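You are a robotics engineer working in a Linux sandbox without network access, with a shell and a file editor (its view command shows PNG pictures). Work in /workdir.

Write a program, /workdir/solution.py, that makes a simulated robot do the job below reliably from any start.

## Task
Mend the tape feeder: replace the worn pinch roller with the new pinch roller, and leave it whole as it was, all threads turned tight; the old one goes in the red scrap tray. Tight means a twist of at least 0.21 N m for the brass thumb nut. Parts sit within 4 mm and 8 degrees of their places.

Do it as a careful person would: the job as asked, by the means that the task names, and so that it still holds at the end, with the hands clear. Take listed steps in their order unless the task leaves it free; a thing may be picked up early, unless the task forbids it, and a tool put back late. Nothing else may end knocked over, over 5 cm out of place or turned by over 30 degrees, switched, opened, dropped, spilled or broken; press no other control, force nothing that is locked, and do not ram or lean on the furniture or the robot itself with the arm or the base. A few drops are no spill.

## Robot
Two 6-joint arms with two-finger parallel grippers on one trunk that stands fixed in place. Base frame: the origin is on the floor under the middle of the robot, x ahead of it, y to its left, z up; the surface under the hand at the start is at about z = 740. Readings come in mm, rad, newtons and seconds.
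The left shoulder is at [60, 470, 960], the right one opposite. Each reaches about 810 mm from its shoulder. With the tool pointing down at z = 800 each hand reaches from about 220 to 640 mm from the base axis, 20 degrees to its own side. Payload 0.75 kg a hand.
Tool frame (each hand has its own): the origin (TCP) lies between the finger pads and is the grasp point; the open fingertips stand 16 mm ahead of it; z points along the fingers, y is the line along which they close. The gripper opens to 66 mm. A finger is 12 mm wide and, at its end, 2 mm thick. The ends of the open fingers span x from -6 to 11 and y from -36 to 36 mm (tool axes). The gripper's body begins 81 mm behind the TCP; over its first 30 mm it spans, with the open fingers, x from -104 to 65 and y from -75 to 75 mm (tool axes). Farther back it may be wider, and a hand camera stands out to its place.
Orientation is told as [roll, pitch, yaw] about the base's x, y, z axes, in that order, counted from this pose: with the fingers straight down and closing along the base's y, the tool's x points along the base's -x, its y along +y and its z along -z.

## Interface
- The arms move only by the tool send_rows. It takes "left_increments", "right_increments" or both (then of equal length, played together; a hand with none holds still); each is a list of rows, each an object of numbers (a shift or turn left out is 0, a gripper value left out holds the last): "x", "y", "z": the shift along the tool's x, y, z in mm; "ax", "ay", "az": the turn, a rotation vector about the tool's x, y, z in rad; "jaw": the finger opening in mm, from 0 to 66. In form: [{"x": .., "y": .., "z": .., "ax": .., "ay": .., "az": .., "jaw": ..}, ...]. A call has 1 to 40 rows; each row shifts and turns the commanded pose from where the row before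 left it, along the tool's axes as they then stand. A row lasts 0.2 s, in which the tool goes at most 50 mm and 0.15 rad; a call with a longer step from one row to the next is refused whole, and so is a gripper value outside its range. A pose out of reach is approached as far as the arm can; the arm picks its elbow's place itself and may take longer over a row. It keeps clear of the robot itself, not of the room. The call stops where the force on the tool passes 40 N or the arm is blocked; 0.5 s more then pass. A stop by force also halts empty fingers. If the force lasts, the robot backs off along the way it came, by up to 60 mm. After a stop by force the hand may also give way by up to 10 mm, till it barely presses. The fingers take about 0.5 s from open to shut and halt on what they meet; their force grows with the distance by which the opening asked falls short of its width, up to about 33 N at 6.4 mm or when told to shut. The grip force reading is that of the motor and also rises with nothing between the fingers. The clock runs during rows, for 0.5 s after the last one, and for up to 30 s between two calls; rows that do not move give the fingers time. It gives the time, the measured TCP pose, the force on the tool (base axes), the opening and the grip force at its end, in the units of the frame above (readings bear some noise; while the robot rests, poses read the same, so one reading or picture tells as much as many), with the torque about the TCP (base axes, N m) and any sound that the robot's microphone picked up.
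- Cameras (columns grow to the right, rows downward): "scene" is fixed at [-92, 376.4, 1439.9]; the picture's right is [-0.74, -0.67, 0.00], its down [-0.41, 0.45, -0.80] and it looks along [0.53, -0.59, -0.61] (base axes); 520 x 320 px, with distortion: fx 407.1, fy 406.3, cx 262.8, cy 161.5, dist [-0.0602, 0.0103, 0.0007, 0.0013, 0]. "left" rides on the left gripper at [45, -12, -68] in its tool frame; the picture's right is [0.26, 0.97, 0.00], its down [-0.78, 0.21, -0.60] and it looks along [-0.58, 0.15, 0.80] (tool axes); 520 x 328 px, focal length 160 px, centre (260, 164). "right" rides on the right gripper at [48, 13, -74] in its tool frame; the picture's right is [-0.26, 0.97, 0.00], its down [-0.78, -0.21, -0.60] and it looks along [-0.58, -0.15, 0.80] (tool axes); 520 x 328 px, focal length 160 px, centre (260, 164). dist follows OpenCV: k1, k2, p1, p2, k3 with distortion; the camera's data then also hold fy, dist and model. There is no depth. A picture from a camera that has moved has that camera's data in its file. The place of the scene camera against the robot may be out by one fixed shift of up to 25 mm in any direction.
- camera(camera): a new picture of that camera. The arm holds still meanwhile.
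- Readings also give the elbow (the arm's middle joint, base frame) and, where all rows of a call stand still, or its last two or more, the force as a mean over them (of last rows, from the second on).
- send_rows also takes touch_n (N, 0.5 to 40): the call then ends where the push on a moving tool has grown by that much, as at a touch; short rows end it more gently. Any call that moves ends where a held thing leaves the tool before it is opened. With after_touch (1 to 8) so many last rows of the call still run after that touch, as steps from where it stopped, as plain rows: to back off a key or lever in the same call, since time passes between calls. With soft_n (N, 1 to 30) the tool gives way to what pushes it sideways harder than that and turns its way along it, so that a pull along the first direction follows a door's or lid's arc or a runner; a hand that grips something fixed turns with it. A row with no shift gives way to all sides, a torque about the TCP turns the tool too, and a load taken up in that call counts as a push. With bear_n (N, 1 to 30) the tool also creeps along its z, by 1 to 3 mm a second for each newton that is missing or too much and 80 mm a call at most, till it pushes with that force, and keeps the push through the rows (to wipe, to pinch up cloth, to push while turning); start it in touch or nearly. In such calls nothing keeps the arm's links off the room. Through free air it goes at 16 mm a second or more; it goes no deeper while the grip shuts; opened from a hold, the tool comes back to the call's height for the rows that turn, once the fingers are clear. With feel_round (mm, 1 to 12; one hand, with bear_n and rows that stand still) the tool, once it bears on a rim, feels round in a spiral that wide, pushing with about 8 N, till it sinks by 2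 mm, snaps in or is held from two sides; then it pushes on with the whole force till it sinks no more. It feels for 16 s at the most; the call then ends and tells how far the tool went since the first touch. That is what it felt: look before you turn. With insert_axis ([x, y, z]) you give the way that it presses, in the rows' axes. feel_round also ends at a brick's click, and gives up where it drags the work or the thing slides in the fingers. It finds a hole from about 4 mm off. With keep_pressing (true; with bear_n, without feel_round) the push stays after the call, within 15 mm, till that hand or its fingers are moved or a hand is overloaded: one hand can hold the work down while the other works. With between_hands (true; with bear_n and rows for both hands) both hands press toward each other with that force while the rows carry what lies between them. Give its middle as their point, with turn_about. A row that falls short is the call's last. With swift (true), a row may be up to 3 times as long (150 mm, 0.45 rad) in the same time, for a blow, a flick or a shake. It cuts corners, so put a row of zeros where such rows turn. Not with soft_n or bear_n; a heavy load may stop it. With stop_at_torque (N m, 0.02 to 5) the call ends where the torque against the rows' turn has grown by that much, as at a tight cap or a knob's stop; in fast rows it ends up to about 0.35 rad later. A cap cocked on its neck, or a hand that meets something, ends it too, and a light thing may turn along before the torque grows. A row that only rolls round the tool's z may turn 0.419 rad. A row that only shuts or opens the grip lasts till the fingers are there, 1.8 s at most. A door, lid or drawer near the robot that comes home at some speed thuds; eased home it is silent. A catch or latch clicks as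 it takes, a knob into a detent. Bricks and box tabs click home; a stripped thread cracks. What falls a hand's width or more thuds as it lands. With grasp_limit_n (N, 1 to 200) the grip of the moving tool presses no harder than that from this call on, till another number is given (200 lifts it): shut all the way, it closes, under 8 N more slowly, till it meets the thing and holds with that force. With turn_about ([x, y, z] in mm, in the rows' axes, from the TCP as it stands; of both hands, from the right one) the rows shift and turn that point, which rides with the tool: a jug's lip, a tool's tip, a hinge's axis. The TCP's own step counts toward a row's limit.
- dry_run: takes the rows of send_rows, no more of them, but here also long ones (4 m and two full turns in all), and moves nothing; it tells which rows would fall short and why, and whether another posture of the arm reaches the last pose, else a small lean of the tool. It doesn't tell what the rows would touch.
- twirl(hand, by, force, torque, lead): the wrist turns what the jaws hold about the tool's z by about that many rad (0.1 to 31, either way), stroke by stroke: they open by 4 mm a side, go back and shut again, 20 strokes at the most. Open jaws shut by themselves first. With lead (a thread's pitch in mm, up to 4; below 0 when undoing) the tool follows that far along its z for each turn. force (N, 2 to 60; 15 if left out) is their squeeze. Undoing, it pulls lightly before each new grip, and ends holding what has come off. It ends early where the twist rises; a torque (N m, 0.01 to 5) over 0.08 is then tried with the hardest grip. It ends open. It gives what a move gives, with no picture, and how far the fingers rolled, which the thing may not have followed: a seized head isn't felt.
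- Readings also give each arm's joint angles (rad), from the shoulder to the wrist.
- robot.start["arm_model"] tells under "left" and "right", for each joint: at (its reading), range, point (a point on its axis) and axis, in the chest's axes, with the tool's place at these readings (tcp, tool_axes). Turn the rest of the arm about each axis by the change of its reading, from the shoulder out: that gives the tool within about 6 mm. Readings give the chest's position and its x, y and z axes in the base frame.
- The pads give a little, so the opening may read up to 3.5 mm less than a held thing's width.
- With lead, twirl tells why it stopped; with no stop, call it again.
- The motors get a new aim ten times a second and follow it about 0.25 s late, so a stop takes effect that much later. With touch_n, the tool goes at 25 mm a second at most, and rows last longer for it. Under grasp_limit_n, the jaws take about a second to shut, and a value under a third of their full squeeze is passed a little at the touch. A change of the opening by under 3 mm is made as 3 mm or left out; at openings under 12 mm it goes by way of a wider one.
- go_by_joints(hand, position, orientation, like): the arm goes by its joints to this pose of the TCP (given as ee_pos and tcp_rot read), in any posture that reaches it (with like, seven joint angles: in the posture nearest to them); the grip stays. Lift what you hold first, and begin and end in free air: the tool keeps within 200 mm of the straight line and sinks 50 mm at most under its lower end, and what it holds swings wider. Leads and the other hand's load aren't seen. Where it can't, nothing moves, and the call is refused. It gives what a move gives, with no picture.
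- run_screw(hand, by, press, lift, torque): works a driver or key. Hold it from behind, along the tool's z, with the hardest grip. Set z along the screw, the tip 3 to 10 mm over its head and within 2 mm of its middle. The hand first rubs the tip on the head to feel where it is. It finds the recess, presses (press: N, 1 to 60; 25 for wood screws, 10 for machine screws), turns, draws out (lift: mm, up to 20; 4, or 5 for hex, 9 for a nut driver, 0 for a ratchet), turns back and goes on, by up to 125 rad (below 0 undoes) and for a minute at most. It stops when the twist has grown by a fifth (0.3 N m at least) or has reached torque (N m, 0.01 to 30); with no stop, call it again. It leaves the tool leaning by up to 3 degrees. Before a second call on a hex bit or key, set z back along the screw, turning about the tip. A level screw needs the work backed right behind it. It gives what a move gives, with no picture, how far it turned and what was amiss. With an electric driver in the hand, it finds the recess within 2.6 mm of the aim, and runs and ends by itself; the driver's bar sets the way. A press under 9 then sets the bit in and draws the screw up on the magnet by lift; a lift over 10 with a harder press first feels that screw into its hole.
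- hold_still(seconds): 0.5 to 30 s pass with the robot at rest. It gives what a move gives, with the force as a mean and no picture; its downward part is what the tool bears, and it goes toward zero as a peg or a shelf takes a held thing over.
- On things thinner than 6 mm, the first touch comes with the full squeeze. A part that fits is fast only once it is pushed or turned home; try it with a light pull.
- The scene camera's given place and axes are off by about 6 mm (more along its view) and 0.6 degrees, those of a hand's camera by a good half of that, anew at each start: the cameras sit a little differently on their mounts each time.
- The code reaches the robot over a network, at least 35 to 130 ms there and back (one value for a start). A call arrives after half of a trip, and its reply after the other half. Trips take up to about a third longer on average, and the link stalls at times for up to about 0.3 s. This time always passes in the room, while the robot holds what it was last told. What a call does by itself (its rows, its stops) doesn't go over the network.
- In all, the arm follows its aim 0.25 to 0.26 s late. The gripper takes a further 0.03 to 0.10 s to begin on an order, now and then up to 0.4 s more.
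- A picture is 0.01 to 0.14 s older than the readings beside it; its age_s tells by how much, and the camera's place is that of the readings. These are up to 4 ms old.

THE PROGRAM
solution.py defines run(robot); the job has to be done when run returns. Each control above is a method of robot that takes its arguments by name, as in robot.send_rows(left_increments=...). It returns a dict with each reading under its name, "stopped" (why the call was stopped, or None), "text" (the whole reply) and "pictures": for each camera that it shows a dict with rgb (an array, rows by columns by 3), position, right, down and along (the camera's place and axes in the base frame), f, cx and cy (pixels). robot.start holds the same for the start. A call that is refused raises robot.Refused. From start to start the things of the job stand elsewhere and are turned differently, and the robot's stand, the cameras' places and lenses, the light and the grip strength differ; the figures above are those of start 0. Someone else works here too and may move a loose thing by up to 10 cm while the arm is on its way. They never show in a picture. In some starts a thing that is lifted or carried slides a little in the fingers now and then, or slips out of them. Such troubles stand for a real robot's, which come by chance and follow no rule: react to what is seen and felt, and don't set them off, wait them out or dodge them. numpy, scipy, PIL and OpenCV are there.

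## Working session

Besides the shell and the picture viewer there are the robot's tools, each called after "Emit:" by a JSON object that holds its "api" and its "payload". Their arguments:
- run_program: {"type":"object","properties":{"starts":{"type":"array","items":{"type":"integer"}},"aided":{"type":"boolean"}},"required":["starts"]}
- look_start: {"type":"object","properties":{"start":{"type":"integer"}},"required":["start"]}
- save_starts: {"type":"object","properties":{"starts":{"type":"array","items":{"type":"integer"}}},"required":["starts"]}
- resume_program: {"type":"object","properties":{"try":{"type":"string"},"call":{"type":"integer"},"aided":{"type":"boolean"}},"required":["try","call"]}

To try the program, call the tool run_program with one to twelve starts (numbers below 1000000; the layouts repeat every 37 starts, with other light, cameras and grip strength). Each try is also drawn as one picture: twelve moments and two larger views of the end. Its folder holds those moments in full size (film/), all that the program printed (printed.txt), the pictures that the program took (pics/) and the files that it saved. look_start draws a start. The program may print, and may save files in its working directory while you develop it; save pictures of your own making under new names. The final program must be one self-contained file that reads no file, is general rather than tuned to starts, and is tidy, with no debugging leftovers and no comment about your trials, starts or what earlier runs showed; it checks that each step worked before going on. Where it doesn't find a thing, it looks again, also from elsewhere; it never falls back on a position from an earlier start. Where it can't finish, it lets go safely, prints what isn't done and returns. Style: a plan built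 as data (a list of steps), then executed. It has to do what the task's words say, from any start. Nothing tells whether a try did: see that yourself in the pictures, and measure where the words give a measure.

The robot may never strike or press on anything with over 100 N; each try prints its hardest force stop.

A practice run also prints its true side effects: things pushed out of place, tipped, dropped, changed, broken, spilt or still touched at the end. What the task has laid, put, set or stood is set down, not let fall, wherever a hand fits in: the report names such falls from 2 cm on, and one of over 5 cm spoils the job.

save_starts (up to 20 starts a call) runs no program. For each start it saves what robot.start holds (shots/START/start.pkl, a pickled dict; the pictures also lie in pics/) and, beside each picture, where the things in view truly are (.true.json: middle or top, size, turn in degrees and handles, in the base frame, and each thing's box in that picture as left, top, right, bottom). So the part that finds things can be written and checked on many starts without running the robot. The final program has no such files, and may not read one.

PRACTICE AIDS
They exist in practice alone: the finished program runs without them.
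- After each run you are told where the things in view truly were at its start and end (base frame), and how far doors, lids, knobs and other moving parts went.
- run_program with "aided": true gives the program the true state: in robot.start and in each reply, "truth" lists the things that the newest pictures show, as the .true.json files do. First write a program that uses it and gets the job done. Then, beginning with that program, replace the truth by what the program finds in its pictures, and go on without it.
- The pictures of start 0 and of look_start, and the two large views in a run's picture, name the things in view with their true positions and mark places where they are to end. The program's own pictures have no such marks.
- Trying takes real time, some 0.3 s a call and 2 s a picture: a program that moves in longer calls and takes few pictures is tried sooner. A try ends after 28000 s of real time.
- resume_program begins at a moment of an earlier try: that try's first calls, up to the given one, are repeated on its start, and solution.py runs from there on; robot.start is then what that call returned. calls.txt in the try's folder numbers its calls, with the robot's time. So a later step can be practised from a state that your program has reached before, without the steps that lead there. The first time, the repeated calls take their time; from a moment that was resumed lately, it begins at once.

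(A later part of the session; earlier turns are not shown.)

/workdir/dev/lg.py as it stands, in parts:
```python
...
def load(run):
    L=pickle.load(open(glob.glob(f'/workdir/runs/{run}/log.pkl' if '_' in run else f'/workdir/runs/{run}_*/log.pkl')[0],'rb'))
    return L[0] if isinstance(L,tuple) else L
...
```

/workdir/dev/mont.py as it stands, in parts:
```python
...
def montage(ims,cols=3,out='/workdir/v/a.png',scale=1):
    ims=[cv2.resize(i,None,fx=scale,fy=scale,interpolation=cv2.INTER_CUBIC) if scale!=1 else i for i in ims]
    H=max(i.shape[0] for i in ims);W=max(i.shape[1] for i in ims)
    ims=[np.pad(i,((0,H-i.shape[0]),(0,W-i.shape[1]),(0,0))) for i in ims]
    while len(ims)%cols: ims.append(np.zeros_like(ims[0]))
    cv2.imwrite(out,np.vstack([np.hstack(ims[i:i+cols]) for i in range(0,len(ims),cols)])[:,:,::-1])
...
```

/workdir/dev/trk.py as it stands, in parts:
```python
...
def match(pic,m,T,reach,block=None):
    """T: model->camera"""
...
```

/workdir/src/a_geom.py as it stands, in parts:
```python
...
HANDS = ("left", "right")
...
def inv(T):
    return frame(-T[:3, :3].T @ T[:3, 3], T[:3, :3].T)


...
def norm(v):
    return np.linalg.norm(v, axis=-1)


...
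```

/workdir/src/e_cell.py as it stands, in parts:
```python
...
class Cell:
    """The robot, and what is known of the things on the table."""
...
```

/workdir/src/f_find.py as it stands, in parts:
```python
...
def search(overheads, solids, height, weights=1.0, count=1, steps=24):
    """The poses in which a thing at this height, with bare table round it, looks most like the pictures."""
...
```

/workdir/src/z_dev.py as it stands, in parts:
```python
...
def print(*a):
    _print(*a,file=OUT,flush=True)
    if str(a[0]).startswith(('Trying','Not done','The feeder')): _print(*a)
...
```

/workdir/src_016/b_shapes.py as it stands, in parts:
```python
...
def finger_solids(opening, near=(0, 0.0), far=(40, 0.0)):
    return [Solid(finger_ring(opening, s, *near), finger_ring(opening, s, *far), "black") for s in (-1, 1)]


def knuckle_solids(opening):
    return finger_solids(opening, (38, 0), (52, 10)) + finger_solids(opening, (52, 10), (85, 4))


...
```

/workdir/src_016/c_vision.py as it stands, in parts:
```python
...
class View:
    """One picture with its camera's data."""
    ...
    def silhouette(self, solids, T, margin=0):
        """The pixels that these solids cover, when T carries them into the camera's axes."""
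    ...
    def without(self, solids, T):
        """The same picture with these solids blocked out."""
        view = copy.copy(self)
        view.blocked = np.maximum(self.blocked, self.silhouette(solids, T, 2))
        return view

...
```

Emit:
{"api": "save_starts", "payload": {"starts": [1040,1041,1042,1043,1044,1045,1046,1047,1048,1049,1050,1051,1052,1053,1054,1055,1056,1057,1058,1059]}}

```text
shots/1040: start.pkl, pics/000_scene.true.json, pics/000_right.true.json, pics/000_left.true.json
shots/1041: start.pkl, pics/000_scene.true.json, pics/000_right.true.json, pics/000_left.true.json
shots/1042: start.pkl, pics/000_scene.true.json, pics/000_right.true.json, pics/000_left.true.json
shots/1043: start.pkl, pics/000_scene.true.json, pics/000_right.true.json, pics/000_left.true.json
shots/1044: start.pkl, pics/000_scene.true.json, pics/000_right.true.json, pics/000_left.true.json
shots/1045: start.pkl, pics/000_scene.true.json, pics/000_right.true.json, pics/000_left.true.json
shots/1046: start.pkl, pics/000_scene.true.json, pics/000_right.true.json, pics/000_left.true.json
shots/1047: start.pkl, pics/000_scene.true.json, pics/000_right.true.json, pics/000_left.true.json
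shots/1048: start.pkl, pics/000_scene.true.json, pics/000_right.true.json, pics/000_left.true.json
shots/1049: start.pkl, pics/000_scene.true.json, pics/000_right.true.json, pics/000_left.true.json
shots/1050: start.pkl, pics/000_scene.true.json, pics/000_right.true.json, pics/000_left.true.json
shots/1051: start.pkl, pics/000_scene.true.json, pics/000_right.true.json, pics/000_left.true.json
shots/1052: start.pkl, pics/000_scene.true.json, pics/000_right.true.json, pics/000_left.true.json
shots/1053: start.pkl, pics/000_scene.true.json, pics/000_right.true.json, pics/000_left.true.json
shots/1054: start.pkl, pics/000_scene.true.json, pics/000_right.true.json, pics/000_left.true.json
shots/1055: start.pkl, pics/000_scene.true.json, pics/000_right.true.json, pics/000_left.true.json
shots/1056: start.pkl, pics/000_scene.true.json, pics/000_right.true.json, pics/000_left.true.json
shots/1057: start.pkl, pics/000_scene.true.json, pics/000_right.true.json, pics/000_left.true.json
shots/1058: start.pkl, pics/000_scene.true.json, pics/000_right.true.json, pics/000_left.true.json
shots/1059: start.pkl, pics/000_scene.true.json, pics/000_right.true.json, pics/000_left.true.json
```

Emit:
{"api": "save_starts", "payload": {"starts": [1060,1061,1062,1063,1064,1065,1066,1067,1068,1069,1070,1071,1072,1073,1074,1075,1076,1077,1078,1079]}}

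```text
shots/1060: start.pkl, pics/000_scene.true.json, pics/000_right.true.json, pics/000_left.true.json
shots/1061: start.pkl, pics/000_scene.true.json, pics/000_right.true.json, pics/000_left.true.json
shots/1062: start.pkl, pics/000_scene.true.json, pics/000_right.true.json, pics/000_left.true.json
shots/1063: start.pkl, pics/000_scene.true.json, pics/000_right.true.json, pics/000_left.true.json
shots/1064: start.pkl, pics/000_scene.true.json, pics/000_right.true.json, pics/000_left.true.json
shots/1065: start.pkl, pics/000_scene.true.json, pics/000_right.true.json, pics/000_left.true.json
shots/1066: start.pkl, pics/000_scene.true.json, pics/000_right.true.json, pics/000_left.true.json
shots/1067: start.pkl, pics/000_scene.true.json, pics/000_right.true.json, pics/000_left.true.json
shots/1068: start.pkl, pics/000_scene.true.json, pics/000_right.true.json, pics/000_left.true.json
shots/1069: start.pkl, pics/000_scene.true.json, pics/000_right.true.json, pics/000_left.true.json
shots/1070: start.pkl, pics/000_scene.true.json, pics/000_right.true.json, pics/000_left.true.json
shots/1071: start.pkl, pics/000_scene.true.json, pics/000_right.true.json, pics/000_left.true.json
shots/1072: start.pkl, pics/000_scene.true.json, pics/000_right.true.json, pics/000_left.true.json
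shots/1073: start.pkl, pics/000_scene.true.json, pics/000_right.true.json, pics/000_left.true.json
shots/1074: start.pkl, pics/000_scene.true.json, pics/000_right.true.json, pics/000_left.true.json
shots/1075: start.pkl, pics/000_scene.true.json, pics/000_right.true.json, pics/000_left.true.json
shots/1076: start.pkl, pics/000_scene.true.json, pics/000_right.true.json, pics/000_left.true.json
shots/1077: start.pkl, pics/000_scene.true.json, pics/000_right.true.json, pics/000_left.true.json
shots/1078: start.pkl, pics/000_scene.true.json, pics/000_right.true.json, pics/000_left.true.json
shots/1079: start.pkl, pics/000_scene.true.json, pics/000_right.true.json, pics/000_left.true.json
```

Emit:
{"api": "save_starts", "payload": {"starts": [1080,1081,1082,1083,1084,1085,1086,1087,1088,1089,1090,1091,1092,1093,1094,1095,1096,1097,1098,1099]}}

```text
shots/1080: start.pkl, pics/000_scene.true.json, pics/000_right.true.json, pics/000_left.true.json
shots/1081: start.pkl, pics/000_scene.true.json, pics/000_right.true.json, pics/000_left.true.json
shots/1082: start.pkl, pics/000_scene.true.json, pics/000_right.true.json, pics/000_left.true.json
shots/1083: start.pkl, pics/000_scene.true.json, pics/000_right.true.json, pics/000_left.true.json
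shots/1084: start.pkl, pics/000_scene.true.json, pics/000_right.true.json, pics/000_left.true.json
shots/1085: start.pkl, pics/000_scene.true.json, pics/000_right.true.json, pics/000_left.true.json
shots/1086: start.pkl, pics/000_scene.true.json, pics/000_right.true.json, pics/000_left.true.json
shots/1087: start.pkl, pics/000_scene.true.json, pics/000_right.true.json, pics/000_left.true.json
shots/1088: start.pkl, pics/000_scene.true.json, pics/000_right.true.json, pics/000_left.true.json
shots/1089: start.pkl, pics/000_scene.true.json, pics/000_right.true.json, pics/000_left.true.json
shots/1090: start.pkl, pics/000_scene.true.json, pics/000_right.true.json, pics/000_left.true.json
shots/1091: start.pkl, pics/000_scene.true.json, pics/000_right.true.json, pics/000_left.true.json
shots/1092: start.pkl, pics/000_scene.true.json, pics/000_right.true.json, pics/000_left.true.json
shots/1093: start.pkl, pics/000_scene.true.json, pics/000_right.true.json, pics/000_left.true.json
shots/1094: start.pkl, pics/000_scene.true.json, pics/000_right.true.json, pics/000_left.true.json
shots/1095: start.pkl, pics/000_scene.true.json, pics/000_right.true.json, pics/000_left.true.json
shots/1096: start.pkl, pics/000_scene.true.json, pics/000_right.true.json, pics/000_left.true.json
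shots/1097: start.pkl, pics/000_scene.true.json, pics/000_right.true.json, pics/000_left.true.json
shots/1098: start.pkl, pics/000_scene.true.json, pics/000_right.true.json, pics/000_left.true.json
shots/1099: start.pkl, pics/000_scene.true.json, pics/000_right.true.json, pics/000_left.true.json
```

```bash
cd /workdir/dev; cat > t16.py <<'E'
from lg import *
import os
def tablecol(rgb,init,sp=(0.07, 0.06, 0.05, 0.04, 0.03, 0.03)):
    r, g, b = np.moveaxis(np.log(cv2.GaussianBlur(rgb.astype(np.float32), (0, 0), 0.7) + 8), 2, 0)
    colours = np.dstack([r - g, b - g, (r + g + b) / 3]); some=colours[::3,::3].reshape(-1,3); table=np.array(init)
    for spread in sp:
        weights = np.exp(-0.5 * norm((some - table) / (spread, spread, 0.25)) ** 2) + 1e-30
        table = weights @ some / weights.sum()
    return table,weights.sum()/len(some)
out=[]; ims=[]
for s in [*range(40),*range(1000,1100)]:
    st=pickle.load(open(f'/workdir/shots/{s}/start.pkl','rb'))
    class S: start=st
    c=Cell(S)
    for n in HANDS:
        v=View(st['pictures'][n]); op=st[n+'_opening']
        m=cv2.erode(v.silhouette(finger_solids(op)+knuckle_solids(op),inv(c.calibration.mounts[n])),np.ones((15,15)))>0
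        px=v.rgb[m].astype(float); px=px[px.sum(1)<=np.percentile(px.sum(1),70)]
        f=px.mean(0); cast=np.log(f[[0,2]]/f[1])
        t,w=tablecol(v.rgb,[-0.17,-0.13,5.05]); t2,w2=tablecol(v.rgb,[-0.12+.65*cast[0],-0.125+.65*cast[1],5.1])
        g=v.rgb[...,1].astype(np.float32); lap=abs(cv2.Laplacian(g,cv2.CV_32F)); noise=np.median(lap[m]); sharp=np.percentile(np.hypot(cv2.Sobel(g,5,1,0),cv2.Sobel(g,5,0,1)),99.5)/np.percentile(g,90)
        out.append([s,n=='right',*f,*cast,*t2,w2,noise,sharp,norm(t-t2)]); ims.append(v.rgb)
o=np.array(out); names='s r R G B cr cb tr tb tl w noise sharp dt'.split()
for j in range(2,len(names)): print(names[j],np.percentile(o[:,j],[0,1,5,50,95,99,100]))
A=np.c_[np.ones(len(o)),o[:,5:7],np.log(o[:,3]/30)]
for j in (7,8,9):
    k=np.linalg.lstsq(A,o[:,j],rcond=None)[0]; r=o[:,j]-A@k; print(names[j],k.round(3),r.std().round(3),abs(r).max().round(3))
pick=[*np.argsort(-abs(o[:,5]+.08)-abs(o[:,6]-.02))[:8],o[:,9].argmin(),o[:,9].argmax(),o[:,11].argmax(),o[:,12].argmin()]
print(o[pick]); montage([ims[k] for k in pick],4,scale=.75)
E
python3 t16.py
```

```text
R [13.68 15.59 18.29 25.66 36.35 43.89 47.15]
G [15.53 17.74 19.48 27.95 38.23 44.47 48.8 ]
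B [15.49 16.95 19.7  28.87 38.41 45.6  50.13]
cr [-0.23 -0.19 -0.15 -0.08 -0.    0.05  0.34]
cb [-0.22 -0.09 -0.06  0.03  0.08  0.1   0.12]
tr [-0.27 -0.25 -0.23 -0.17 -0.11 -0.07  0.1 ]
tb [-0.27 -0.21 -0.18 -0.11 -0.06 -0.04 -0.03]
tl [4.62 4.79 4.93 5.1  5.32 5.41 5.45]
w [0.05 0.07 0.11 0.18 0.26 0.28 0.29]
noise [2. 2. 2. 3. 5. 6. 7.]
sharp [2.02 2.15 2.29 3.1  3.92 4.26 4.34]
dt [0.   0.   0.   0.   0.   0.01 0.52]
tr [-0.12  0.65  0.02  0.01] 0.022 0.054
tb [-0.13  0.    0.73  0.01] 0.018 0.082
tl [5.14 0.05 0.28 0.37] 0.1 0.328
[[  19.      0.     33.71   23.91   19.18    0.34   -0.22    0.1    -0.27    5.09    0.13    4.      2.57    0.52]
 [  17.      1.     39.     36.95   33.62    0.05   -0.09   -0.11   -0.22    5.      0.19    2.      2.98    0.  ]
 [  17.      0.     44.85   42.33   39.42    0.06   -0.07   -0.1    -0.21    5.03    0.12    3.      3.36    0.  ]
 [  23.      0.     35.47   33.46   31.44    0.06   -0.06   -0.08   -0.18    5.16    0.16    2.      3.32    0.  ]
 [1015.      0.     32.68   31.84   29.46    0.03   -0.08   -0.12   -0.21    5.05    0.15    3.      2.15    0.  ]
 [1008.      1.     18.95   19.34   17.1    -0.02   -0.12   -0.13   -0.21    4.98    0.23    2.      2.28    0.  ]
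 [   1.      0.     14.69   18.44   19.71   -0.23    0.07   -0.27   -0.08    4.87    0.21    2.      3.28    0.  ]
 [1088.      0.     15.71   19.07   20.74   -0.19    0.08   -0.26   -0.08    4.98    0.12    5.      4.09    0.  ]
 [1016.      1.     15.13   17.85   18.72   -0.17    0.05   -0.25   -0.12    4.62    0.17    4.      2.51    0.  ]
 [1034.      0.     43.64   47.55   48.03   -0.09    0.01   -0.18   -0.1     5.45    0.08    5.      3.44    0.01]
 [1016.      0.     24.11   26.77   28.6    -0.1     0.07   -0.21   -0.11    4.99    0.12    7.      4.      0.  ]
 [1074.      1.     28.95   30.38   30.18   -0.05   -0.01   -0.11   -0.15    5.1     0.17    2.      2.02    0.  ]]
```

View /workdir/v/a.png

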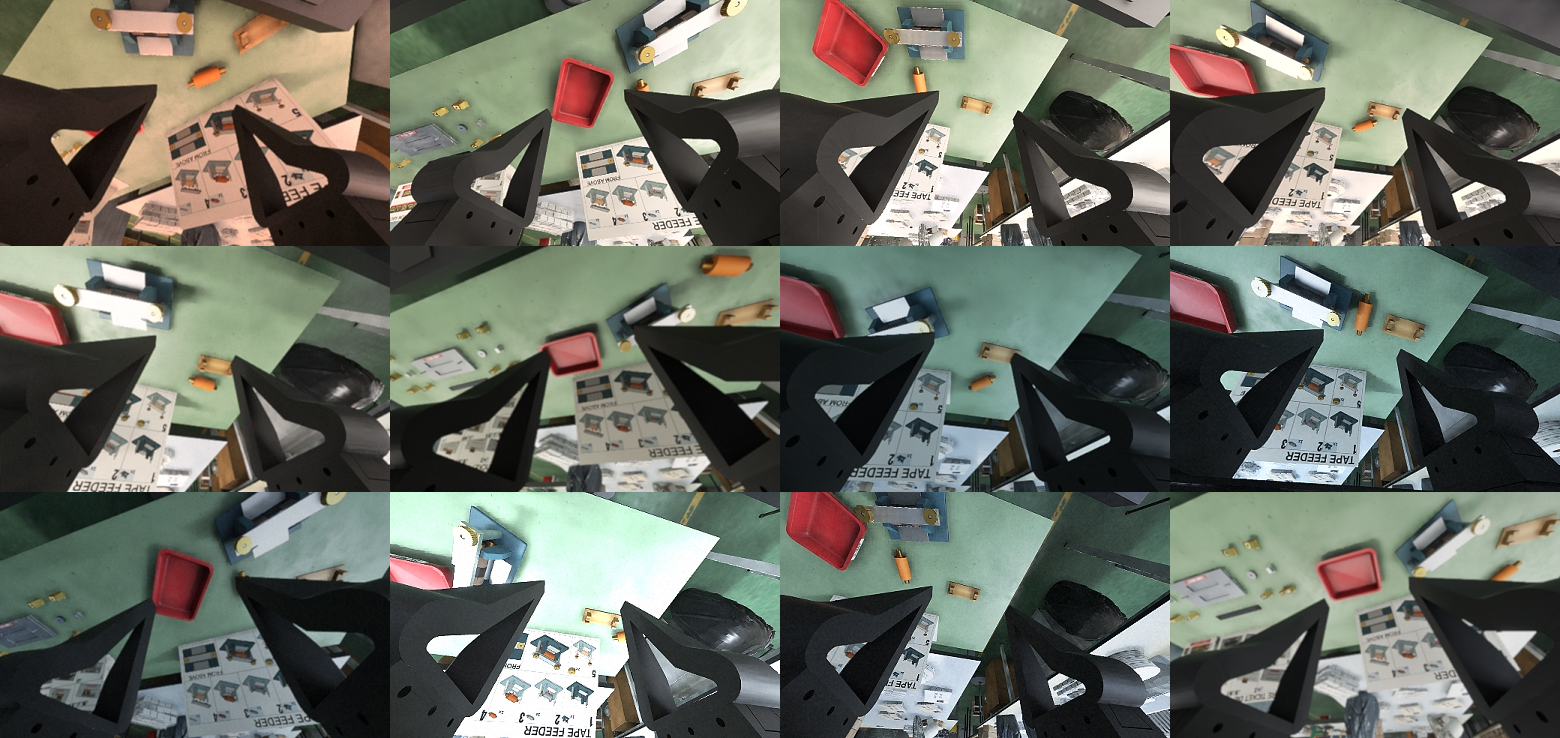

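```bash
cd /workdir; sed -n '312,860p' runs/020_start23/out.txt | grep -v "  fit \|travel\|\[pic\|mount\|truth\|nudge\|search \(red\|wood\|blue\|orange\)" | cut -c1-250; for s in 13 15 23; do grep -A12 "left the tool" runs/020_start$s/out.txt | grep truth | cut -c1-330; done
```

```text
  back r t 344.7 inF [ 70.4  -0.2 121.4] miss [ 0.3  0.3 -0.4] [ 0.1 -0.1 -0.8] lag [  0 -22  -5   1   1   6] q6 2.88 F [3.9, 3.5, 0.5] [-0.16, 0.11, 0.01] jaw 41.9 0.2
  settle r t 344.7 inF [ 70.4  -0.2 121.4] miss [0.3 0.3 0.5] [ 0.1 -0.1 -0.8] lag [  0 -22  -5   1   1   6] q6 2.88 F [3.9, 3.5, 0.5] [-0.16, 0.11, 0.01] jaw 41.9 0.2
  take r t 347.4 inF [ 70.5  -0.2 121.3] miss [ 0.3  0.4 -0.5] [ 0.1 -0.1 -1. ] lag [ 0  0  0 -1 -6 -4] q6 2.89 F [2.4, 1.0, 12.3] [-0.25, 0.26, -0.06] jaw 26.9 33.6
  turn 2.87>-2.87 h 6.39 twist 0.02 r t 351.0 inF [ 70.7   0.1 121.9] miss [0. 0. 0.] [0. 0. 0.] lag [  0   2  -1  -3  -5 -11] q6 -2.84 F [-2.8, -2.0, 8.5] [-0.1, 0.07, 0.02] jaw 26.9 33.5
  lift True r t 356.4 inF [ 69.5   0.5 138.7] miss [0. 0. 0.] [0. 0. 0.] lag [ -2 -44 -14   2   2   5] q6 -2.84 F [0.8, -1.2, -5.6] [0.15, -0.12, 0.01] jaw 26.9 32.8
     grip True [-0.8 -0.2 13.8] z axis [-0.01 -0.   -1.  ]
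  [call 210 send_rows] stopped in row 9 (right hand): the held thing left the tool; the commanded pose is now the measured one ['stopped in row 9 (right hand): the held thing left the tool; the commanded pose is now the measured one']
Trying to take off the second thumb nut: the held thing left the tool.
==== MARK 3 recover 210 call 210 t 361.4
     search brass [('0.74', (472, -196, 746, 0))]
     search brass [('0.28', (300, -620, 746, 0))]
  MAP {'first nut': (472, -196, 746, 0), 'second nut': None, 'bridge': (340, -162, 832, 76), 'worn roller': (340, -162, 806, 76), 'new roller': (556, 96, 758, 128), 'tray': (460, -372, 740, 90), 'rest': (476, 152, 740, 90), 'leaflet': (692, -204, 740
Trying to take off the second thumb nut: the thumb nut is nowhere to be seen.
==== MARK 3 recover 260 call 260 t 427.5
     seen thumb nut [3.2 1.6 0.2] False
     search brass [('0.75', (476, -192, 746, 0))]
  MAP {'first nut': (476, -192, 746, 0), 'second nut': (356, -91, 843, 76), 'bridge': (340, -162, 832, 76), 'worn roller': (340, -162, 806, 76), 'new roller': (556, 96, 758, 128), 'tray': (460, -368, 740, 90), 'rest': (476, 152, 740, 90), 'leaflet': 
  WAY thumb nut right lean 27 direct
Trying to take off the second thumb nut: the thumb nut is not where it was.
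==== MARK 3 recover 312 call 312 t 538.2
     seen thumb nut [ 8.   0.2 -5.5] False
     search brass [('0.76', (476, -196, 746, 0))]
  MAP {'first nut': (476, -196, 746, 0), 'second nut': (358, -87, 837, 76), 'bridge': (340, -162, 832, 76), 'worn roller': (340, -162, 806, 76), 'new roller': (556, 92, 758, 128), 'tray': (460, -372, 740, 90), 'rest': (476, 152, 740, 90), 'leaflet': 
  WAY thumb nut right lean 28 direct
Trying to take off the second thumb nut: the thumb nut is not where it was.
==== MARK 3 recover 364 call 364 t 635.1
     seen thumb nut [ 8.4 -0.4 -6.5] False
     search brass [('0.78', (476, -196, 746, 0))]
  MAP {'first nut': (476, -196, 746, 0), 'second nut': (359, -86, 836, 77), 'bridge': (340, -163, 832, 76), 'worn roller': (340, -163, 806, 76), 'new roller': (556, 92, 758, 128), 'tray': (460, -372, 740, 90), 'rest': (476, 152, 740, 90), 'leaflet': 
  WAY thumb nut right lean 27 direct
Trying to take off the second thumb nut: the thumb nut is not where it was.
==== MARK 3 recover 416 call 416 t 735.1
     seen thumb nut [-10.1  10.9  12.6] False
     search brass [('0.52', (472, -192, 746, 0))]
  MAP {'first nut': (472, -192, 746, 0), 'second nut': (343, -102, 856, 75), 'bridge': (340, -163, 832, 76), 'worn roller': (340, -163, 806, 76), 'new roller': (552, 92, 758, 128), 'tray': (460, -368, 740, 90), 'rest': (476, 152, 740, 90), 'leaflet':
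  WAY thumb nut right lean 113 direct
  [call 467 send_rows] None ["right hand out of reach, approached as far as the arm can: row 26 (row 26: the arm would meet the robot's body; short by 12.0 mm and 0.105 rad)"]
Trying to take off the second thumb nut: an arm could not get there.
==== MARK 3 recover 467 call 467 t 834.7
  REFUSED go_by_joints it found no way there; nothing moved
Not done: from take off the second thumb nut
     truth [472.0, 104.0, 794.0] -87.0 [('new pinch', [-13.0, -171.6, 18.0], -55.0, 0), ('pressure ', [0.0, -0.0, 86.0], -87.0, 0), ('brass thu', [-70.1, 0.7, 109.0], 59.0, 0), ('brass thu', [70.1, -0.7, 103.0], -87.0, 0), ('worn pinc', [0.0, -0.0, 66.0], -87.0, 0)]
     truth [472.0, 104.0, 794.0] -87.0 [('new pinch', [-13.0, -171.6, 18.0], -55.0, 0), ('pressure ', [0.0, -0.0, 86.0], -87.0, 0), ('brass thu', [-70.1, 0.7, 109.0], 59.0, 0), ('brass thu', [70.1, -0.7, 103.0], -87.0, 0), ('worn pinc', [0.0, -0.0, 66.0], -87.0, 0)]
     truth [472.0, 104.0, 794.0] -87.0 [('new pinch', [-13.0, -171.6, 18.0], -55.0, 0), ('pressure ', [0.0, -0.0, 86.0], -87.0, 0), ('brass thu', [-70.1, 0.7, 109.0], 59.0, 0), ('brass thu', [70.1, -0.7, 103.0], -87.0, 0), ('worn pinc', [0.0, -0.0, 66.0], -87.0, 0)]
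     truth [474.0, 102.0, 794.0] -86.0 [('new pinch', [-1.0, 0.1, 66.0], -86.0, 0), ('pressure ', [0.0, 0.0, 86.0], -86.0, 0), ('brass thu', [-140.5, -145.6, 6.0], 125.0, 0), ('brass thu', [-236.7, -59.6, 6.0], 57.0, 0), ('worn pinc', [211.6, 15.3, 22.0], -90.0, 13)]
     truth [474.0, 102.0, 794.0] -86.0 [('new pinch', [-1.0, 0.1, 66.0], -86.0, 0), ('pressure ', [0.0, 0.0, 86.0], -86.0, 0), ('brass thu', [-140.5, -145.6, 6.0], 125.0, 0), ('brass thu', [-236.7, -59.6, 6.0], 57.0, 0), ('worn pinc', [211.6, 15.3, 22.0], -90.0, 13)]
     truth [474.0, 102.0, 794.0] -86.0 [('new pinch', [-1.0, 0.1, 66.0], -86.0, 0), ('pressure ', [0.0, 0.0, 86.0], -86.0, 0), ('brass thu', [-140.5, -145.6, 6.0], 125.0, 0), ('brass thu', [-236.7, -59.6, 6.0], 57.0, 0), ('worn pinc', [211.6, 15.3, 22.0], -90.0, 13)]
     truth [362.0, -9.0, 794.0] -96.0 [('new pinch', [1.1, -0.9, 66.0], 84.0, 167), ('pressure ', [0.0, 0.0, 86.0], -96.0, 0), ('brass thu', [-250.0, 149.7, 6.0], -92.0, 0), ('brass thu', [70.3, 0.4, 103.0], -104.0, 0), ('worn pinc', [287.6, 133.8, 22.0], -90.0, 0)]
     truth [362.0, -9.0, 794.0] -96.0 [('new pinch', [1.1, -0.9, 66.0], 84.0, 167), ('pressure ', [0.0, 0.0, 86.0], -96.0, 0), ('brass thu', [-250.0, 149.7, 6.0], -92.0, 0), ('brass thu', [70.3, 0.4, 103.0], -104.0, 0), ('worn pinc', [287.6, 133.8, 22.0], -90.0, 0)]
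     truth [362.0, -9.0, 794.0] -96.0 [('new pinch', [1.1, -0.9, 66.0], 84.0, 167), ('pressure ', [0.0, 0.0, 86.0], -96.0, 0), ('brass thu', [-250.0, 149.7, 6.0], -92.0, 0), ('brass thu', [70.3, 0.4, 103.0], -104.0, 0), ('worn pinc', [287.6, 133.8, 22.0], -90.0, 0)]
     truth [341.0, -164.0, 794.0] -103.0 [('new pinch', [-297.9, 147.8, 18.0], 129.0, 0), ('pressure ', [0.0, 0.0, 86.0], -103.0, 0), ('brass thu', [-22.1, 11.3, 103.0], 2.0, 0), ('brass thu', [0.3, 136.6, 6.0], -126.0, 0), ('worn pinc', [0.0, 0.0, 66.0], -103.0, 0)]
     truth [341.0, -164.0, 794.0] -103.0 [('new pinch', [-297.9, 147.8, 18.0], 129.0, 0), ('pressure ', [0.0, 0.0, 86.0], -103.0, 0), ('brass thu', [-22.1, 11.3, 103.0], 2.0, 0), ('brass thu', [0.3, 136.6, 6.0], -126.0, 0), ('worn pinc', [0.0, 0.0, 66.0], -103.0, 0)]
     truth [341.0, -164.0, 794.0] -103.0 [('new pinch', [-297.9, 147.8, 18.0], 129.0, 0), ('pressure ', [0.0, 0.0, 86.0], -103.0, 0), ('brass thu', [-22.1, 11.3, 103.0], 2.0, 0), ('brass thu', [0.3, 136.6, 6.0], -126.0, 0), ('worn pinc', [0.0, 0.0, 66.0], -103.0, 0)]
```

```bash
cd /workdir; for a in "15 720" "18 519" "20 692" "20 712" "21 484"; do set -- $a; echo "=== $a"; sed -n "$(($2-9)),$2p" runs/020_start$1/out.txt | grep -v "nudge" | cut -c1-300; done; cat runs/020_start20/printed.txt | head -20
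```

```text
=== 15 720
  WAY thumb nut left lean 0 direct
  travel r t 691.2 inF [-414.4   21.3  319.8] miss [ 1.5  0.7 -0.2] [ 0.2 -0.1 -0. ] lag [ -2 -30   4  -2   6  -3] q6 0.00 F [6.5, 2.0, 3.0] [-0.03, -0.18, 0.02] jaw 45.4 0.1
  travel l t 695.5 inF [288.4 -82.2  81.3] miss [ 1. -1.  2.] [ 0.  -0.3 -0.1] lag [ 1 -3  2  1 -4  2] q6 0.02 F [2.2, -0.7, 2.3] [0.06, 0.12, -0.02] jaw 45.4 0.0
  [pic 83 call 509 left]
     truth [362.0, -9.0, 794.0] -96.0 [('new pinch', [1.1, -0.9, 66.0], 84.0, 167), ('pressure ', [0.0, 0.0, 86.0], -96.0, 0), ('brass thu', [-288.1, 81.3, 6.0], -93.0, 0), ('brass thu', [70.3, 0.4, 103.0], -104.0, 0), ('worn pinc', [287.6, 133.8, 22.0], -90.0, 0)]
     fit 2 share 0.89 [ 0.2 -0.1 -0.7] [ 0.1 -0.3 -0. ]
  [pic 84 call 511 left]
     truth [362.0, -9.0, 794.0] -96.0 [('new pinch', [1.1, -0.9, 66.0], 84.0, 167), ('pressure ', [0.0, 0.0, 86.0], -96.0, 0), ('brass thu', [-282.5, 95.0, 6.0], -92.0, 0), ('brass thu', [70.3, 0.4, 103.0], -104.0, 0), ('worn pinc', [287.6, 133.8, 22.0], -90.0, 0)]
     fit 2 share 0.27 [ 4.9 -0.9  0.4] [ 0.1 -0.1 -0. ]
Trying to screw the second thumb nut tight: the thumb nut is not where it was.
=== 18 519
  STEP screw the first thumb nut tight
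  WAY thumb nut right lean 0 direct
  travel r t 533.9 inF [-208.3   12.8   82.8] miss [0.6 0.1 2.6] [ 0.2 -0.2 -0.4] lag [-1  6 -1  2 -6 -2] q6 0.86 F [1.7, 1.5, 3.8] [-0.17, 0.17, -0.02] jaw 45.3 0.1
  [pic 68 call 362 right]
     truth [358.0, -7.0, 794.0] -99.0 [('new pinch', [1.0, 0.2, 66.0], 81.0, 13), ('pressure ', [-1.0, -0.2, 86.0], -100.0, 0), ('brass thu', [-199.7, -36.7, 6.0], -91.0, 0), ('brass thu', [207.7, -13.7, 6.0], -174.0, 0), ('worn pinc', [292.3, 155.6, 22.0], -91.0, 0)]
     fit 2 share 0.86 [ 0.   0.4 -0. ] [-0.1 -0.3  0. ]
  [pic 69 call 364 right]
     truth [358.0, -7.0, 794.0] -99.0 [('new pinch', [1.0, 0.2, 66.0], 81.0, 13), ('pressure ', [-1.0, -0.2, 86.0], -100.0, 0), ('brass thu', [-199.7, -36.7, 6.0], -91.0, 0), ('brass thu', [243.6, -23.2, 6.0], -174.0, 2), ('worn pinc', [292.3, 155.6, 22.0], -91.0, 0)]
     fit 2 share 0.13 [-1.5 -3.8  0. ] [ 0. -0. -0.]
Trying to screw the first thumb nut tight: the thumb nut is not where it was.
=== 20 692
     fit 5 share 0.37 [-0.   0.6  0.5] [-0.1 -2.4  1.7]
     grip False [-20.3   0.    8.6] z axis [ 0.  0. -1.]
  travel r t 715.5 inF [-22.2  -0.1 154.1] miss [-0.7 -1.9 -2.6] [-0.1  0.3 -0.1] lag [  5  -5 -11   0   1   4] q6 -0.45 F [-3.8, -1.9, 0.6] [-0.06, 0.09, 0.04] jaw 27.4 33.1
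  [pic 84 call 496 right]
     truth [447.0, -107.0, 794.0] -113.0 [('new pinch', [-1.3, 0.5, 66.0], 67.0, 0), ('pressure ', [77.6, 1.4, 136.0], -112.0, 4), ('brass thu', [90.4, 135.1, 6.0], -36.0, 0), ('brass thu', [180.1, -7.2, 6.0], 169.0, 0), ('worn pinc', [272.8, 178.8, 22.0], -90.0, 0)]
     fit 14 share 0.75 [ 0.1 -0.1  0.4] [0.1 0.  0.1]
     fit 5 share 0.33 [-0.   0.2 -0.3] [ 0.  -2.9  0.8]
     fit 5 share 0.34 [-12.8  -2.2  -8.4] [ 0.1 19.8 -6.2]
     grip False [-20.3   0.    8.6] z axis [ 0.  0. -1.]
Trying to put the pressure bridge back: the pressure bridge does not sit in the fingers as it should.
=== 20 712
      step r t 727.3 inF [-370.4  -22.6   30.9] miss [ 1.5 -0.4  0.7] [-0.1 -0.   0.1] lag [ 3  0  6  2 -9  4] q6 -1.52 F [1.0, -0.4, 3.9] [-0.2, 0.2, 0.08] jaw 27.4 32.7
      step r t 728.1 inF [-370.3  -22.8   29.1] miss [ 1.7 -0.3  0.9] [-0.  -0.1  0.1] lag [ 3  1  5  3 -7  4] q6 -1.52 F [1.0, 0.7, 5.2] [-0.2, 0.22, 0.03] jaw 27.4 32.6
      step r t 728.8 inF [-369.9  -22.5   27.4] miss [1.5 0.1 1.2] [-0.  -0.1  0.3] lag [ 2  3  5  3 -8  6] q6 -1.52 F [1.5, 0.6, 5.6] [-0.2, 0.12, 0.08] jaw 27.4 32.6
      step r t 729.8 inF [-370.   -22.7   25.5] miss [ 1.7 -0.1  1.3] [ 0.  -0.2  0. ] lag [-2  3  4  2 -6  4] q6 -1.52 F [1.0, 0.0, 5.4] [-0.25, 0.13, 0.08] jaw 27.4 33.2
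      step r t 730.6 inF [-369.7  -22.8   24.8] miss [1.9 0.2 2.6] [ 0.  -0.3  0. ] lag [  2   8   4   2 -10   3] q6 -1.52 F [-1.8, -2.9, 14.5] [-0.2, 0.23, 0.05] jaw 27.4 33.3
  lower r t 730.6 inF [-369.7  -22.8   24.8] miss [1.9 0.2 7.2] [ 0.  -0.3  0. ] lag [  2   8   4   2 -10   3] q6 -1.52 F [-1.8, -2.9, 14.5] [-0.2, 0.23, 0.05] jaw 27.4 33.3
  [pic 87 call 510 right]
     truth [447.0, -107.0, 794.0] -113.0 [('new pinch', [-1.3, 0.5, 66.0], 67.0, 0), ('pressure ', [421.8, 45.4, 11.0], -90.0, 0), ('brass thu', [90.4, 135.1, 6.0], -36.0, 0), ('brass thu', [180.1, -7.2, 6.0], 169.0, 0), ('worn pinc', [272.8, 178.8, 22.0], -90.0, 0)]
     fit 5 share 0.43 [ 0.  -0.3 -0.3] [ 0.  -0.3  0.3]
Trying to put the pressure bridge back: the pressure bridge is not where it was.
=== 21 484
  WAY pressure bridge left lean 0 direct
  travel r t 505.2 inF [ 355.5 -297.5  323.2] miss [ 1.3 -0.6  3.2] [ 0.1 -0.3 -0.1] lag [  3 -25   9  -3  -1  -3] q6 0.02 F [5.6, 0.5, 2.2] [0.12, -0.16, -0.06] jaw 53.5 0.0
  travel l t 509.6 inF [-98.6 268.2  86.4] miss [-1.1 -0.   1. ] [ 0.2 -0.  -0.1] lag [-1  1 -3  1 -4  3] q6 0.41 F [0.6, 0.2, 2.5] [0.04, 0.18, 0.05] jaw 45.2 0.1
  [pic 62 call 345 left]
     truth [322.0, 45.0, 794.0] -52.0 [('new pinch', [0.8, -0.6, 66.0], -51.0, 15), ('pressure ', [-80.0, 285.8, 11.0], 0.0, 0), ('brass thu', [-102.8, 141.3, 6.0], -62.0, 0), ('brass thu', [266.7, -240.1, 6.0], -111.0, 0), ('worn pinc', [219.4, -81.3, 22.0], -17.0, 13)]
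     fit 5 share 0.76 [ 0.1 -3.1  1.7] [ 0.  -0.4  0.2]
  [pic 63 call 347 left]
     truth [322.0, 45.0, 794.0] -52.0 [('new pinch', [0.8, -0.6, 66.0], -51.0, 15), ('pressure ', [-14.8, 312.4, 11.0], 2.0, 0), ('brass thu', [-102.8, 141.3, 6.0], -62.0, 0), ('brass thu', [266.7, -240.1, 6.0], -111.0, 0), ('worn pinc', [219.4, -81.3, 22.0], -17.0, 13)]
     fit 5 share 0.20 [ -0.  -10.9   0.9] [0.  0.  1.1]
Trying to put the pressure bridge back: the pressure bridge is not where it was.
Trying to put the pressure bridge back: the pressure bridge does not sit in the fingers as it should.
Trying to put the pressure bridge back: the pressure bridge is not where it was.
The feeder is mended.
```

```bash
cd /workdir; sed -n "670,684p" runs/020_start20/out.txt | grep -v "nudge" | cut -c1-300; cat > dev/t17.py <<'E'
import glob,re,collections
import numpy as np
D=collections.defaultdict(list)
for f in sorted(glob.glob('/workdir/runs/0[12][0-9]_*/out.txt')):
    if not re.search('/0(19|2\d)_',f): continue
    L=[l for l in open(f) if 'truth' not in l and 'nudge' not in l]
    for i,l in enumerate(L):
        m=re.match(r'\s+WAY (.*) (left|right) lean',l)
        if m:
            sh=[]
            for l2 in L[i+1:i+14]:
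                if 'settle' in l2 or 'Trying' in l2: break
                k=re.match(r'\s+fit (\d+) share (\S+)',l2)
                if k and int(k.group(1))<10: sh.append(float(k.group(2)))
            if len(sh)==2: D[m.group(1)].append((sh[1],sh[0],f[14:25]))
for k,v in D.items(): print(k,len(v),sorted(v)[:9],np.median([x[:2] for x in v],0))
E
python3 dev/t17.py
```

```text
     fit 5 share 0.96 [0.2 0.3 0.2] [ 0.  -0.6  0. ]
  [pic 82 call 484 right]
     truth [447.0, -107.0, 794.0] -113.0 [('new pinch', [-1.3, 0.5, 66.0], 67.0, 0), ('pressure ', [380.9, 29.1, 11.0], -90.0, 0), ('brass thu', [90.4, 135.1, 6.0], -36.0, 0), ('brass thu', [180.1, -7.2, 6.0], 169.0, 0), ('worn pinc', [272.8, 178.8, 22.0], -90.0, 0)]
     fit 5 share 0.67 [-0.  -3.6 -0.3] [ 0.  -0.8  0. ]
  settle r t 702.5 inF [-369.6  -23.9   30.9] miss [-0.4 -0.7  1.7] [ 0.  -0.1 -0.1] lag [  5   2 -16  -2  -1   7] q6 -1.53 F [-5.8, -1.0, 4.1] [0.06, 0.17, -0.02] jaw 45.5 0.0
  settle r t 705.0 inF [-368.8  -24.8   24.6] miss [ 0.8 -0.2  0.3] [-0.1 -0.   0.1] lag [  0 -31   3   3   2  -4] q6 -1.53 F [4.6, -0.6, -5.6] [0.02, -0.19, -0.03] jaw 45.5 0.1
  lift True r t 708.1 inF [-368.9  -23.9   30.8] miss [0. 0. 0.] [0. 0. 0.] lag [  2 -34  -4  -3   4  -5] q6 -1.52 F [1.5, 0.0, -8.0] [0.07, -0.14, -0.04] jaw 27.6 33.1
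  [pic 83 call 492 right]
     truth [447.0, -107.0, 794.0] -113.0 [('new pinch', [-1.3, 0.5, 66.0], 67.0, 0), ('pressure ', [420.1, 46.9, 16.0], -89.0, 2), ('brass thu', [90.4, 135.1, 6.0], -36.0, 0), ('brass thu', [180.1, -7.2, 6.0], 169.0, 0), ('worn pinc', [272.8, 178.8, 22.0], -90.0, 0)]
     fit 5 share 0.37 [-0.   0.6  0.5] [-0.1 -2.3  1.7]
     fit 5 share 0.37 [-0.   0.6  0.5] [-0.1 -2.4  1.7]
     grip False [-20.3   0.    8.6] z axis [ 0.  0. -1.]
new pinch roller 12 [(0.79, 0.78, '020_start13'), (0.79, 0.79, '020_start20'), (0.79, 0.81, '020_start20'), (0.8, 0.78, '019_start10'), (0.81, 0.77, '019_start10'), (0.81, 0.8, '020_start16'), (0.81, 0.82, '020_start21'), (0.82, 0.84, '019_start0/'), (0.82, 0.85, '020_start15')] [0.81  0.805]
pressure bridge 12 [(0.2, 0.76, '020_start21'), (0.67, 0.96, '020_start20'), (0.87, 0.75, '020_start14'), (0.88, 0.91, '020_start13'), (0.89, 0.71, '020_start20'), (0.9, 0.94, '020_start21'), (0.92, 0.94, '020_start22'), (0.94, 0.96, '020_start15'), (0.95, 0.97, '019_start0/')] [0.91 0.95]
thumb nut 24 [(0.13, 0.86, '020_start18'), (0.27, 0.89, '020_start15'), (0.6, 0.59, '020_start14'), (0.63, 0.59, '019_start10'), (0.69, 0.78, '020_start13'), (0.7, 0.6, '020_start14'), (0.71, 0.61, '020_start21'), (0.72, 0.72, '020_start13'), (0.75, 0.59, '020_start21')] [0.83  0.815]
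worn pinch roller 1 [(0.87, 0.85, '020_start13')] [0.87 0.85]/workdir/dev/t17.py:5: SyntaxWarning: invalid escape sequence '\d'
  if not re.search('/0(19|2\d)_',f): continue
```

```bash
cd /workdir/dev; cat ed.py; grep -c "grip False" ../runs/019_*/out.txt ../runs/020_*/out.txt | grep -v ":0"; cat t8.py; cat t_find.py | head -30; cat > t16.py <<'E'
from lg import *
out=[]
for s in [*range(40),*range(1000,1100)]:
    st=pickle.load(open(f'/workdir/shots/{s}/start.pkl','rb'))
    class S: start=st
    c=Cell(S)
    for n in HANDS:
        v=View(st['pictures'][n]); op=st[n+'_opening']
        v=v.without(finger_solids(op)+knuckle_solids(op),inv(c.calibration.mounts[n]))
        r, g, b = np.moveaxis(np.log(cv2.GaussianBlur(v.rgb.astype(np.float32), (0, 0), 0.7) + 8), 2, 0)
        colours = np.dstack([r - g, b - g, (r + g + b) / 3]); cast=np.median(colours[v.blocked>0],0)
        some=colours[::3,::3].reshape(-1,3); table=np.array([-0.12+.8*cast[0],-0.13+.8*cast[1],5.1])
        for spread in (0.05,0.04,0.03,0.03):
            weights = np.exp(-0.5 * norm((some - table) / (spread, spread, 0.25)) ** 2) + 1e-30
            table = weights @ some / weights.sum()
        out.append([*cast,*table])
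o=np.array(out)
for j in range(3):
    A=np.c_[np.ones(len(o)),o[:,j]]; k=np.linalg.lstsq(A,o[:,3+j],rcond=None)[0]; r=o[:,3+j]-A@k; print(k.round(3),r.std().round(3),abs(r).max().round(3))
print(o[38])
E
python3 t16.py
```

```text
import os; os.chdir('/workdir/src')
def sub(f,a,b,n=1):
    s=open(f).read(); assert s.count(a)>=1,(f,a); assert n!=1 or s.count(a)==1,(f,a,s.count(a)); open(f,'w').write(s.replace(a,b))
def between(f,a,b,new):
    s=open(f).read(); i=s.index(a); j=s.index(b,i) if b else len(s); open(f,'w').write(s[:i]+new+s[j:])
../runs/020_start20/out.txt:3
from lg import *
import time
def test(run,ks,key,name):
    L=load(run); cell,_=shot(L,ks[-1]); views=[shot(L,k)[1] for k in ks]; part=cell.parts[key]; part.fitted=part.pose=None
    t=time.time()
    guesses=[(cell.calibration.feeder() @ raised(part.seat, height), part.sway(mm)) for height, mm in ((part.thread / 2, 2), (part.entry - 3, 2), (0.7 * part.entry, 5))]
    seen=seek(cell,part,views,guesses); dt=time.time()-t
    tr=[x for x in views[-1].truth if name in x['name'] and 'centre' in x]; f=[x for x in views[-1].truth if x['name']=='tape feeder frame'][0]
    print(run,key,'%.1fs'%dt,None if seen is None else (seen[:3,3].round(1),np.degrees(bearing(seen[:,0])).round(),np.degrees(lean_of(seen)).round()),[(x['centre'],x['yaw'],x['tilt']) for x in tr],'feeder',cell.calibration.feeder()[:2,3],f['centre'])
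    if seen is None: return []
    print('   shares',[round(cell.fit_pose(v,part,seen,part.sway(.7),1)[1],2) for v in views]); note_on_feeder(cell,part,seen); print('   fitted',part.fitted is not None)
    try:
        r=plan_way(cell,part,[(0,cell.calibration.feeder()@part.seat)]) if cell.bare is not None else grips_at(cell,part,cell.pose_of(part)); print('   grips',[(k[0],round(k[1],2),round(c[0],2)) for k,c in r.items()])
    except Trouble as e: print(e)
    return [crop(over(canvas(v,4),v,part.model,inv(cell.camera_of(v))@seen),160,360,60,260) for v in views[:3]]
ims=test('016_start0',[119,120,121],'second nut','brass')+test('016_start8',[99,100,101,102,103],'bridge','bridge')
cv2.imwrite('/workdir/v/a.png',cv2.resize(np.vstack([np.hstack(ims[:3]),np.hstack(ims[3:6])]),None,fx=.55,fy=.55,interpolation=cv2.INTER_AREA)[...,::-1])
from paints import *
import time
cv2.setNumThreads(1)
def err(P,t,per=np.pi): return 'none' if P is None else '?' if t is None else '%2.0f %1.0f'%(norm(P[:2,3]-t['centre'][:2]),abs(np.degrees(wrap(bearing(P[:3,0])-np.radians(t['yaw']),per))))
import lg
NOTE=[]
_s=search
def search2(*a,**k):
    r=_s(*a,**k); NOTE.append('S%.2f'%r[0][0]); return r
lg.search=search2
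_b=Cell.best_fit
def bf(s,*a):
    r=_b(s,*a); NOTE.append('%.2f'%r[1]); return r
Cell.best_fit=bf
def job(run):
    NOTE.clear(); run=run.split('/')[-1]; V=list(views(run)); _,_,T,_=V[-1]; c=cell_at(load(run),22); c.calibration.x[-3:]=0; vs=[v for _,v,_,_ in V]; t=time.time()
    try: find_feeder(c,vs[:8])
    except Trouble as e: NOTE.append(str(e))
    e=err(c.calibration.feeder(),T['tape feeder frame']); t1=time.time()-t; NOTE.append('|')
    for hv in (vs[8:13],vs[13:]):
        seen=[]
        for v in hv: seen.append(c.learn_feeder(v, spot_feeder(c, v) if sum(seen) < 2 else None))
        NOTE.append("|")
    t=time.time(); map_table(c,vs)
    return run,'%.0fs %.0fs'%(t1,time.time()-t),'F',e,'>',err(c.calibration.feeder(),T['tape feeder frame']),'leaf',err(c.leaflet.pose,T.get('leaflet'),2*np.pi),'tray',err(c.tray.pose,T['red scrap tray']),'rest',err(c.rest.pose,T['roller rest']),'roller',err(c.parts['new roller'].pose,T['new pinch roller']),'\n    ',' '.join(NOTE),c.bare
from multiprocessing import Pool
ims=[]
for o in Pool(2).imap(job,sorted(glob.glob('/workdir/runs/015_*'))): print(*o[:-1]); ims.append(np.uint8(np.dstack([o[-1][::-1,::-1]*200+30]*3)))
montage(ims,4,scale=1.3)
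[-0.12  0.87] 0.022 0.057
[-0.13  0.99] 0.017 0.068
[3.55 0.42] 0.102 0.374
[ 0.26 -0.15  3.66  0.1  -0.27  5.08]
```

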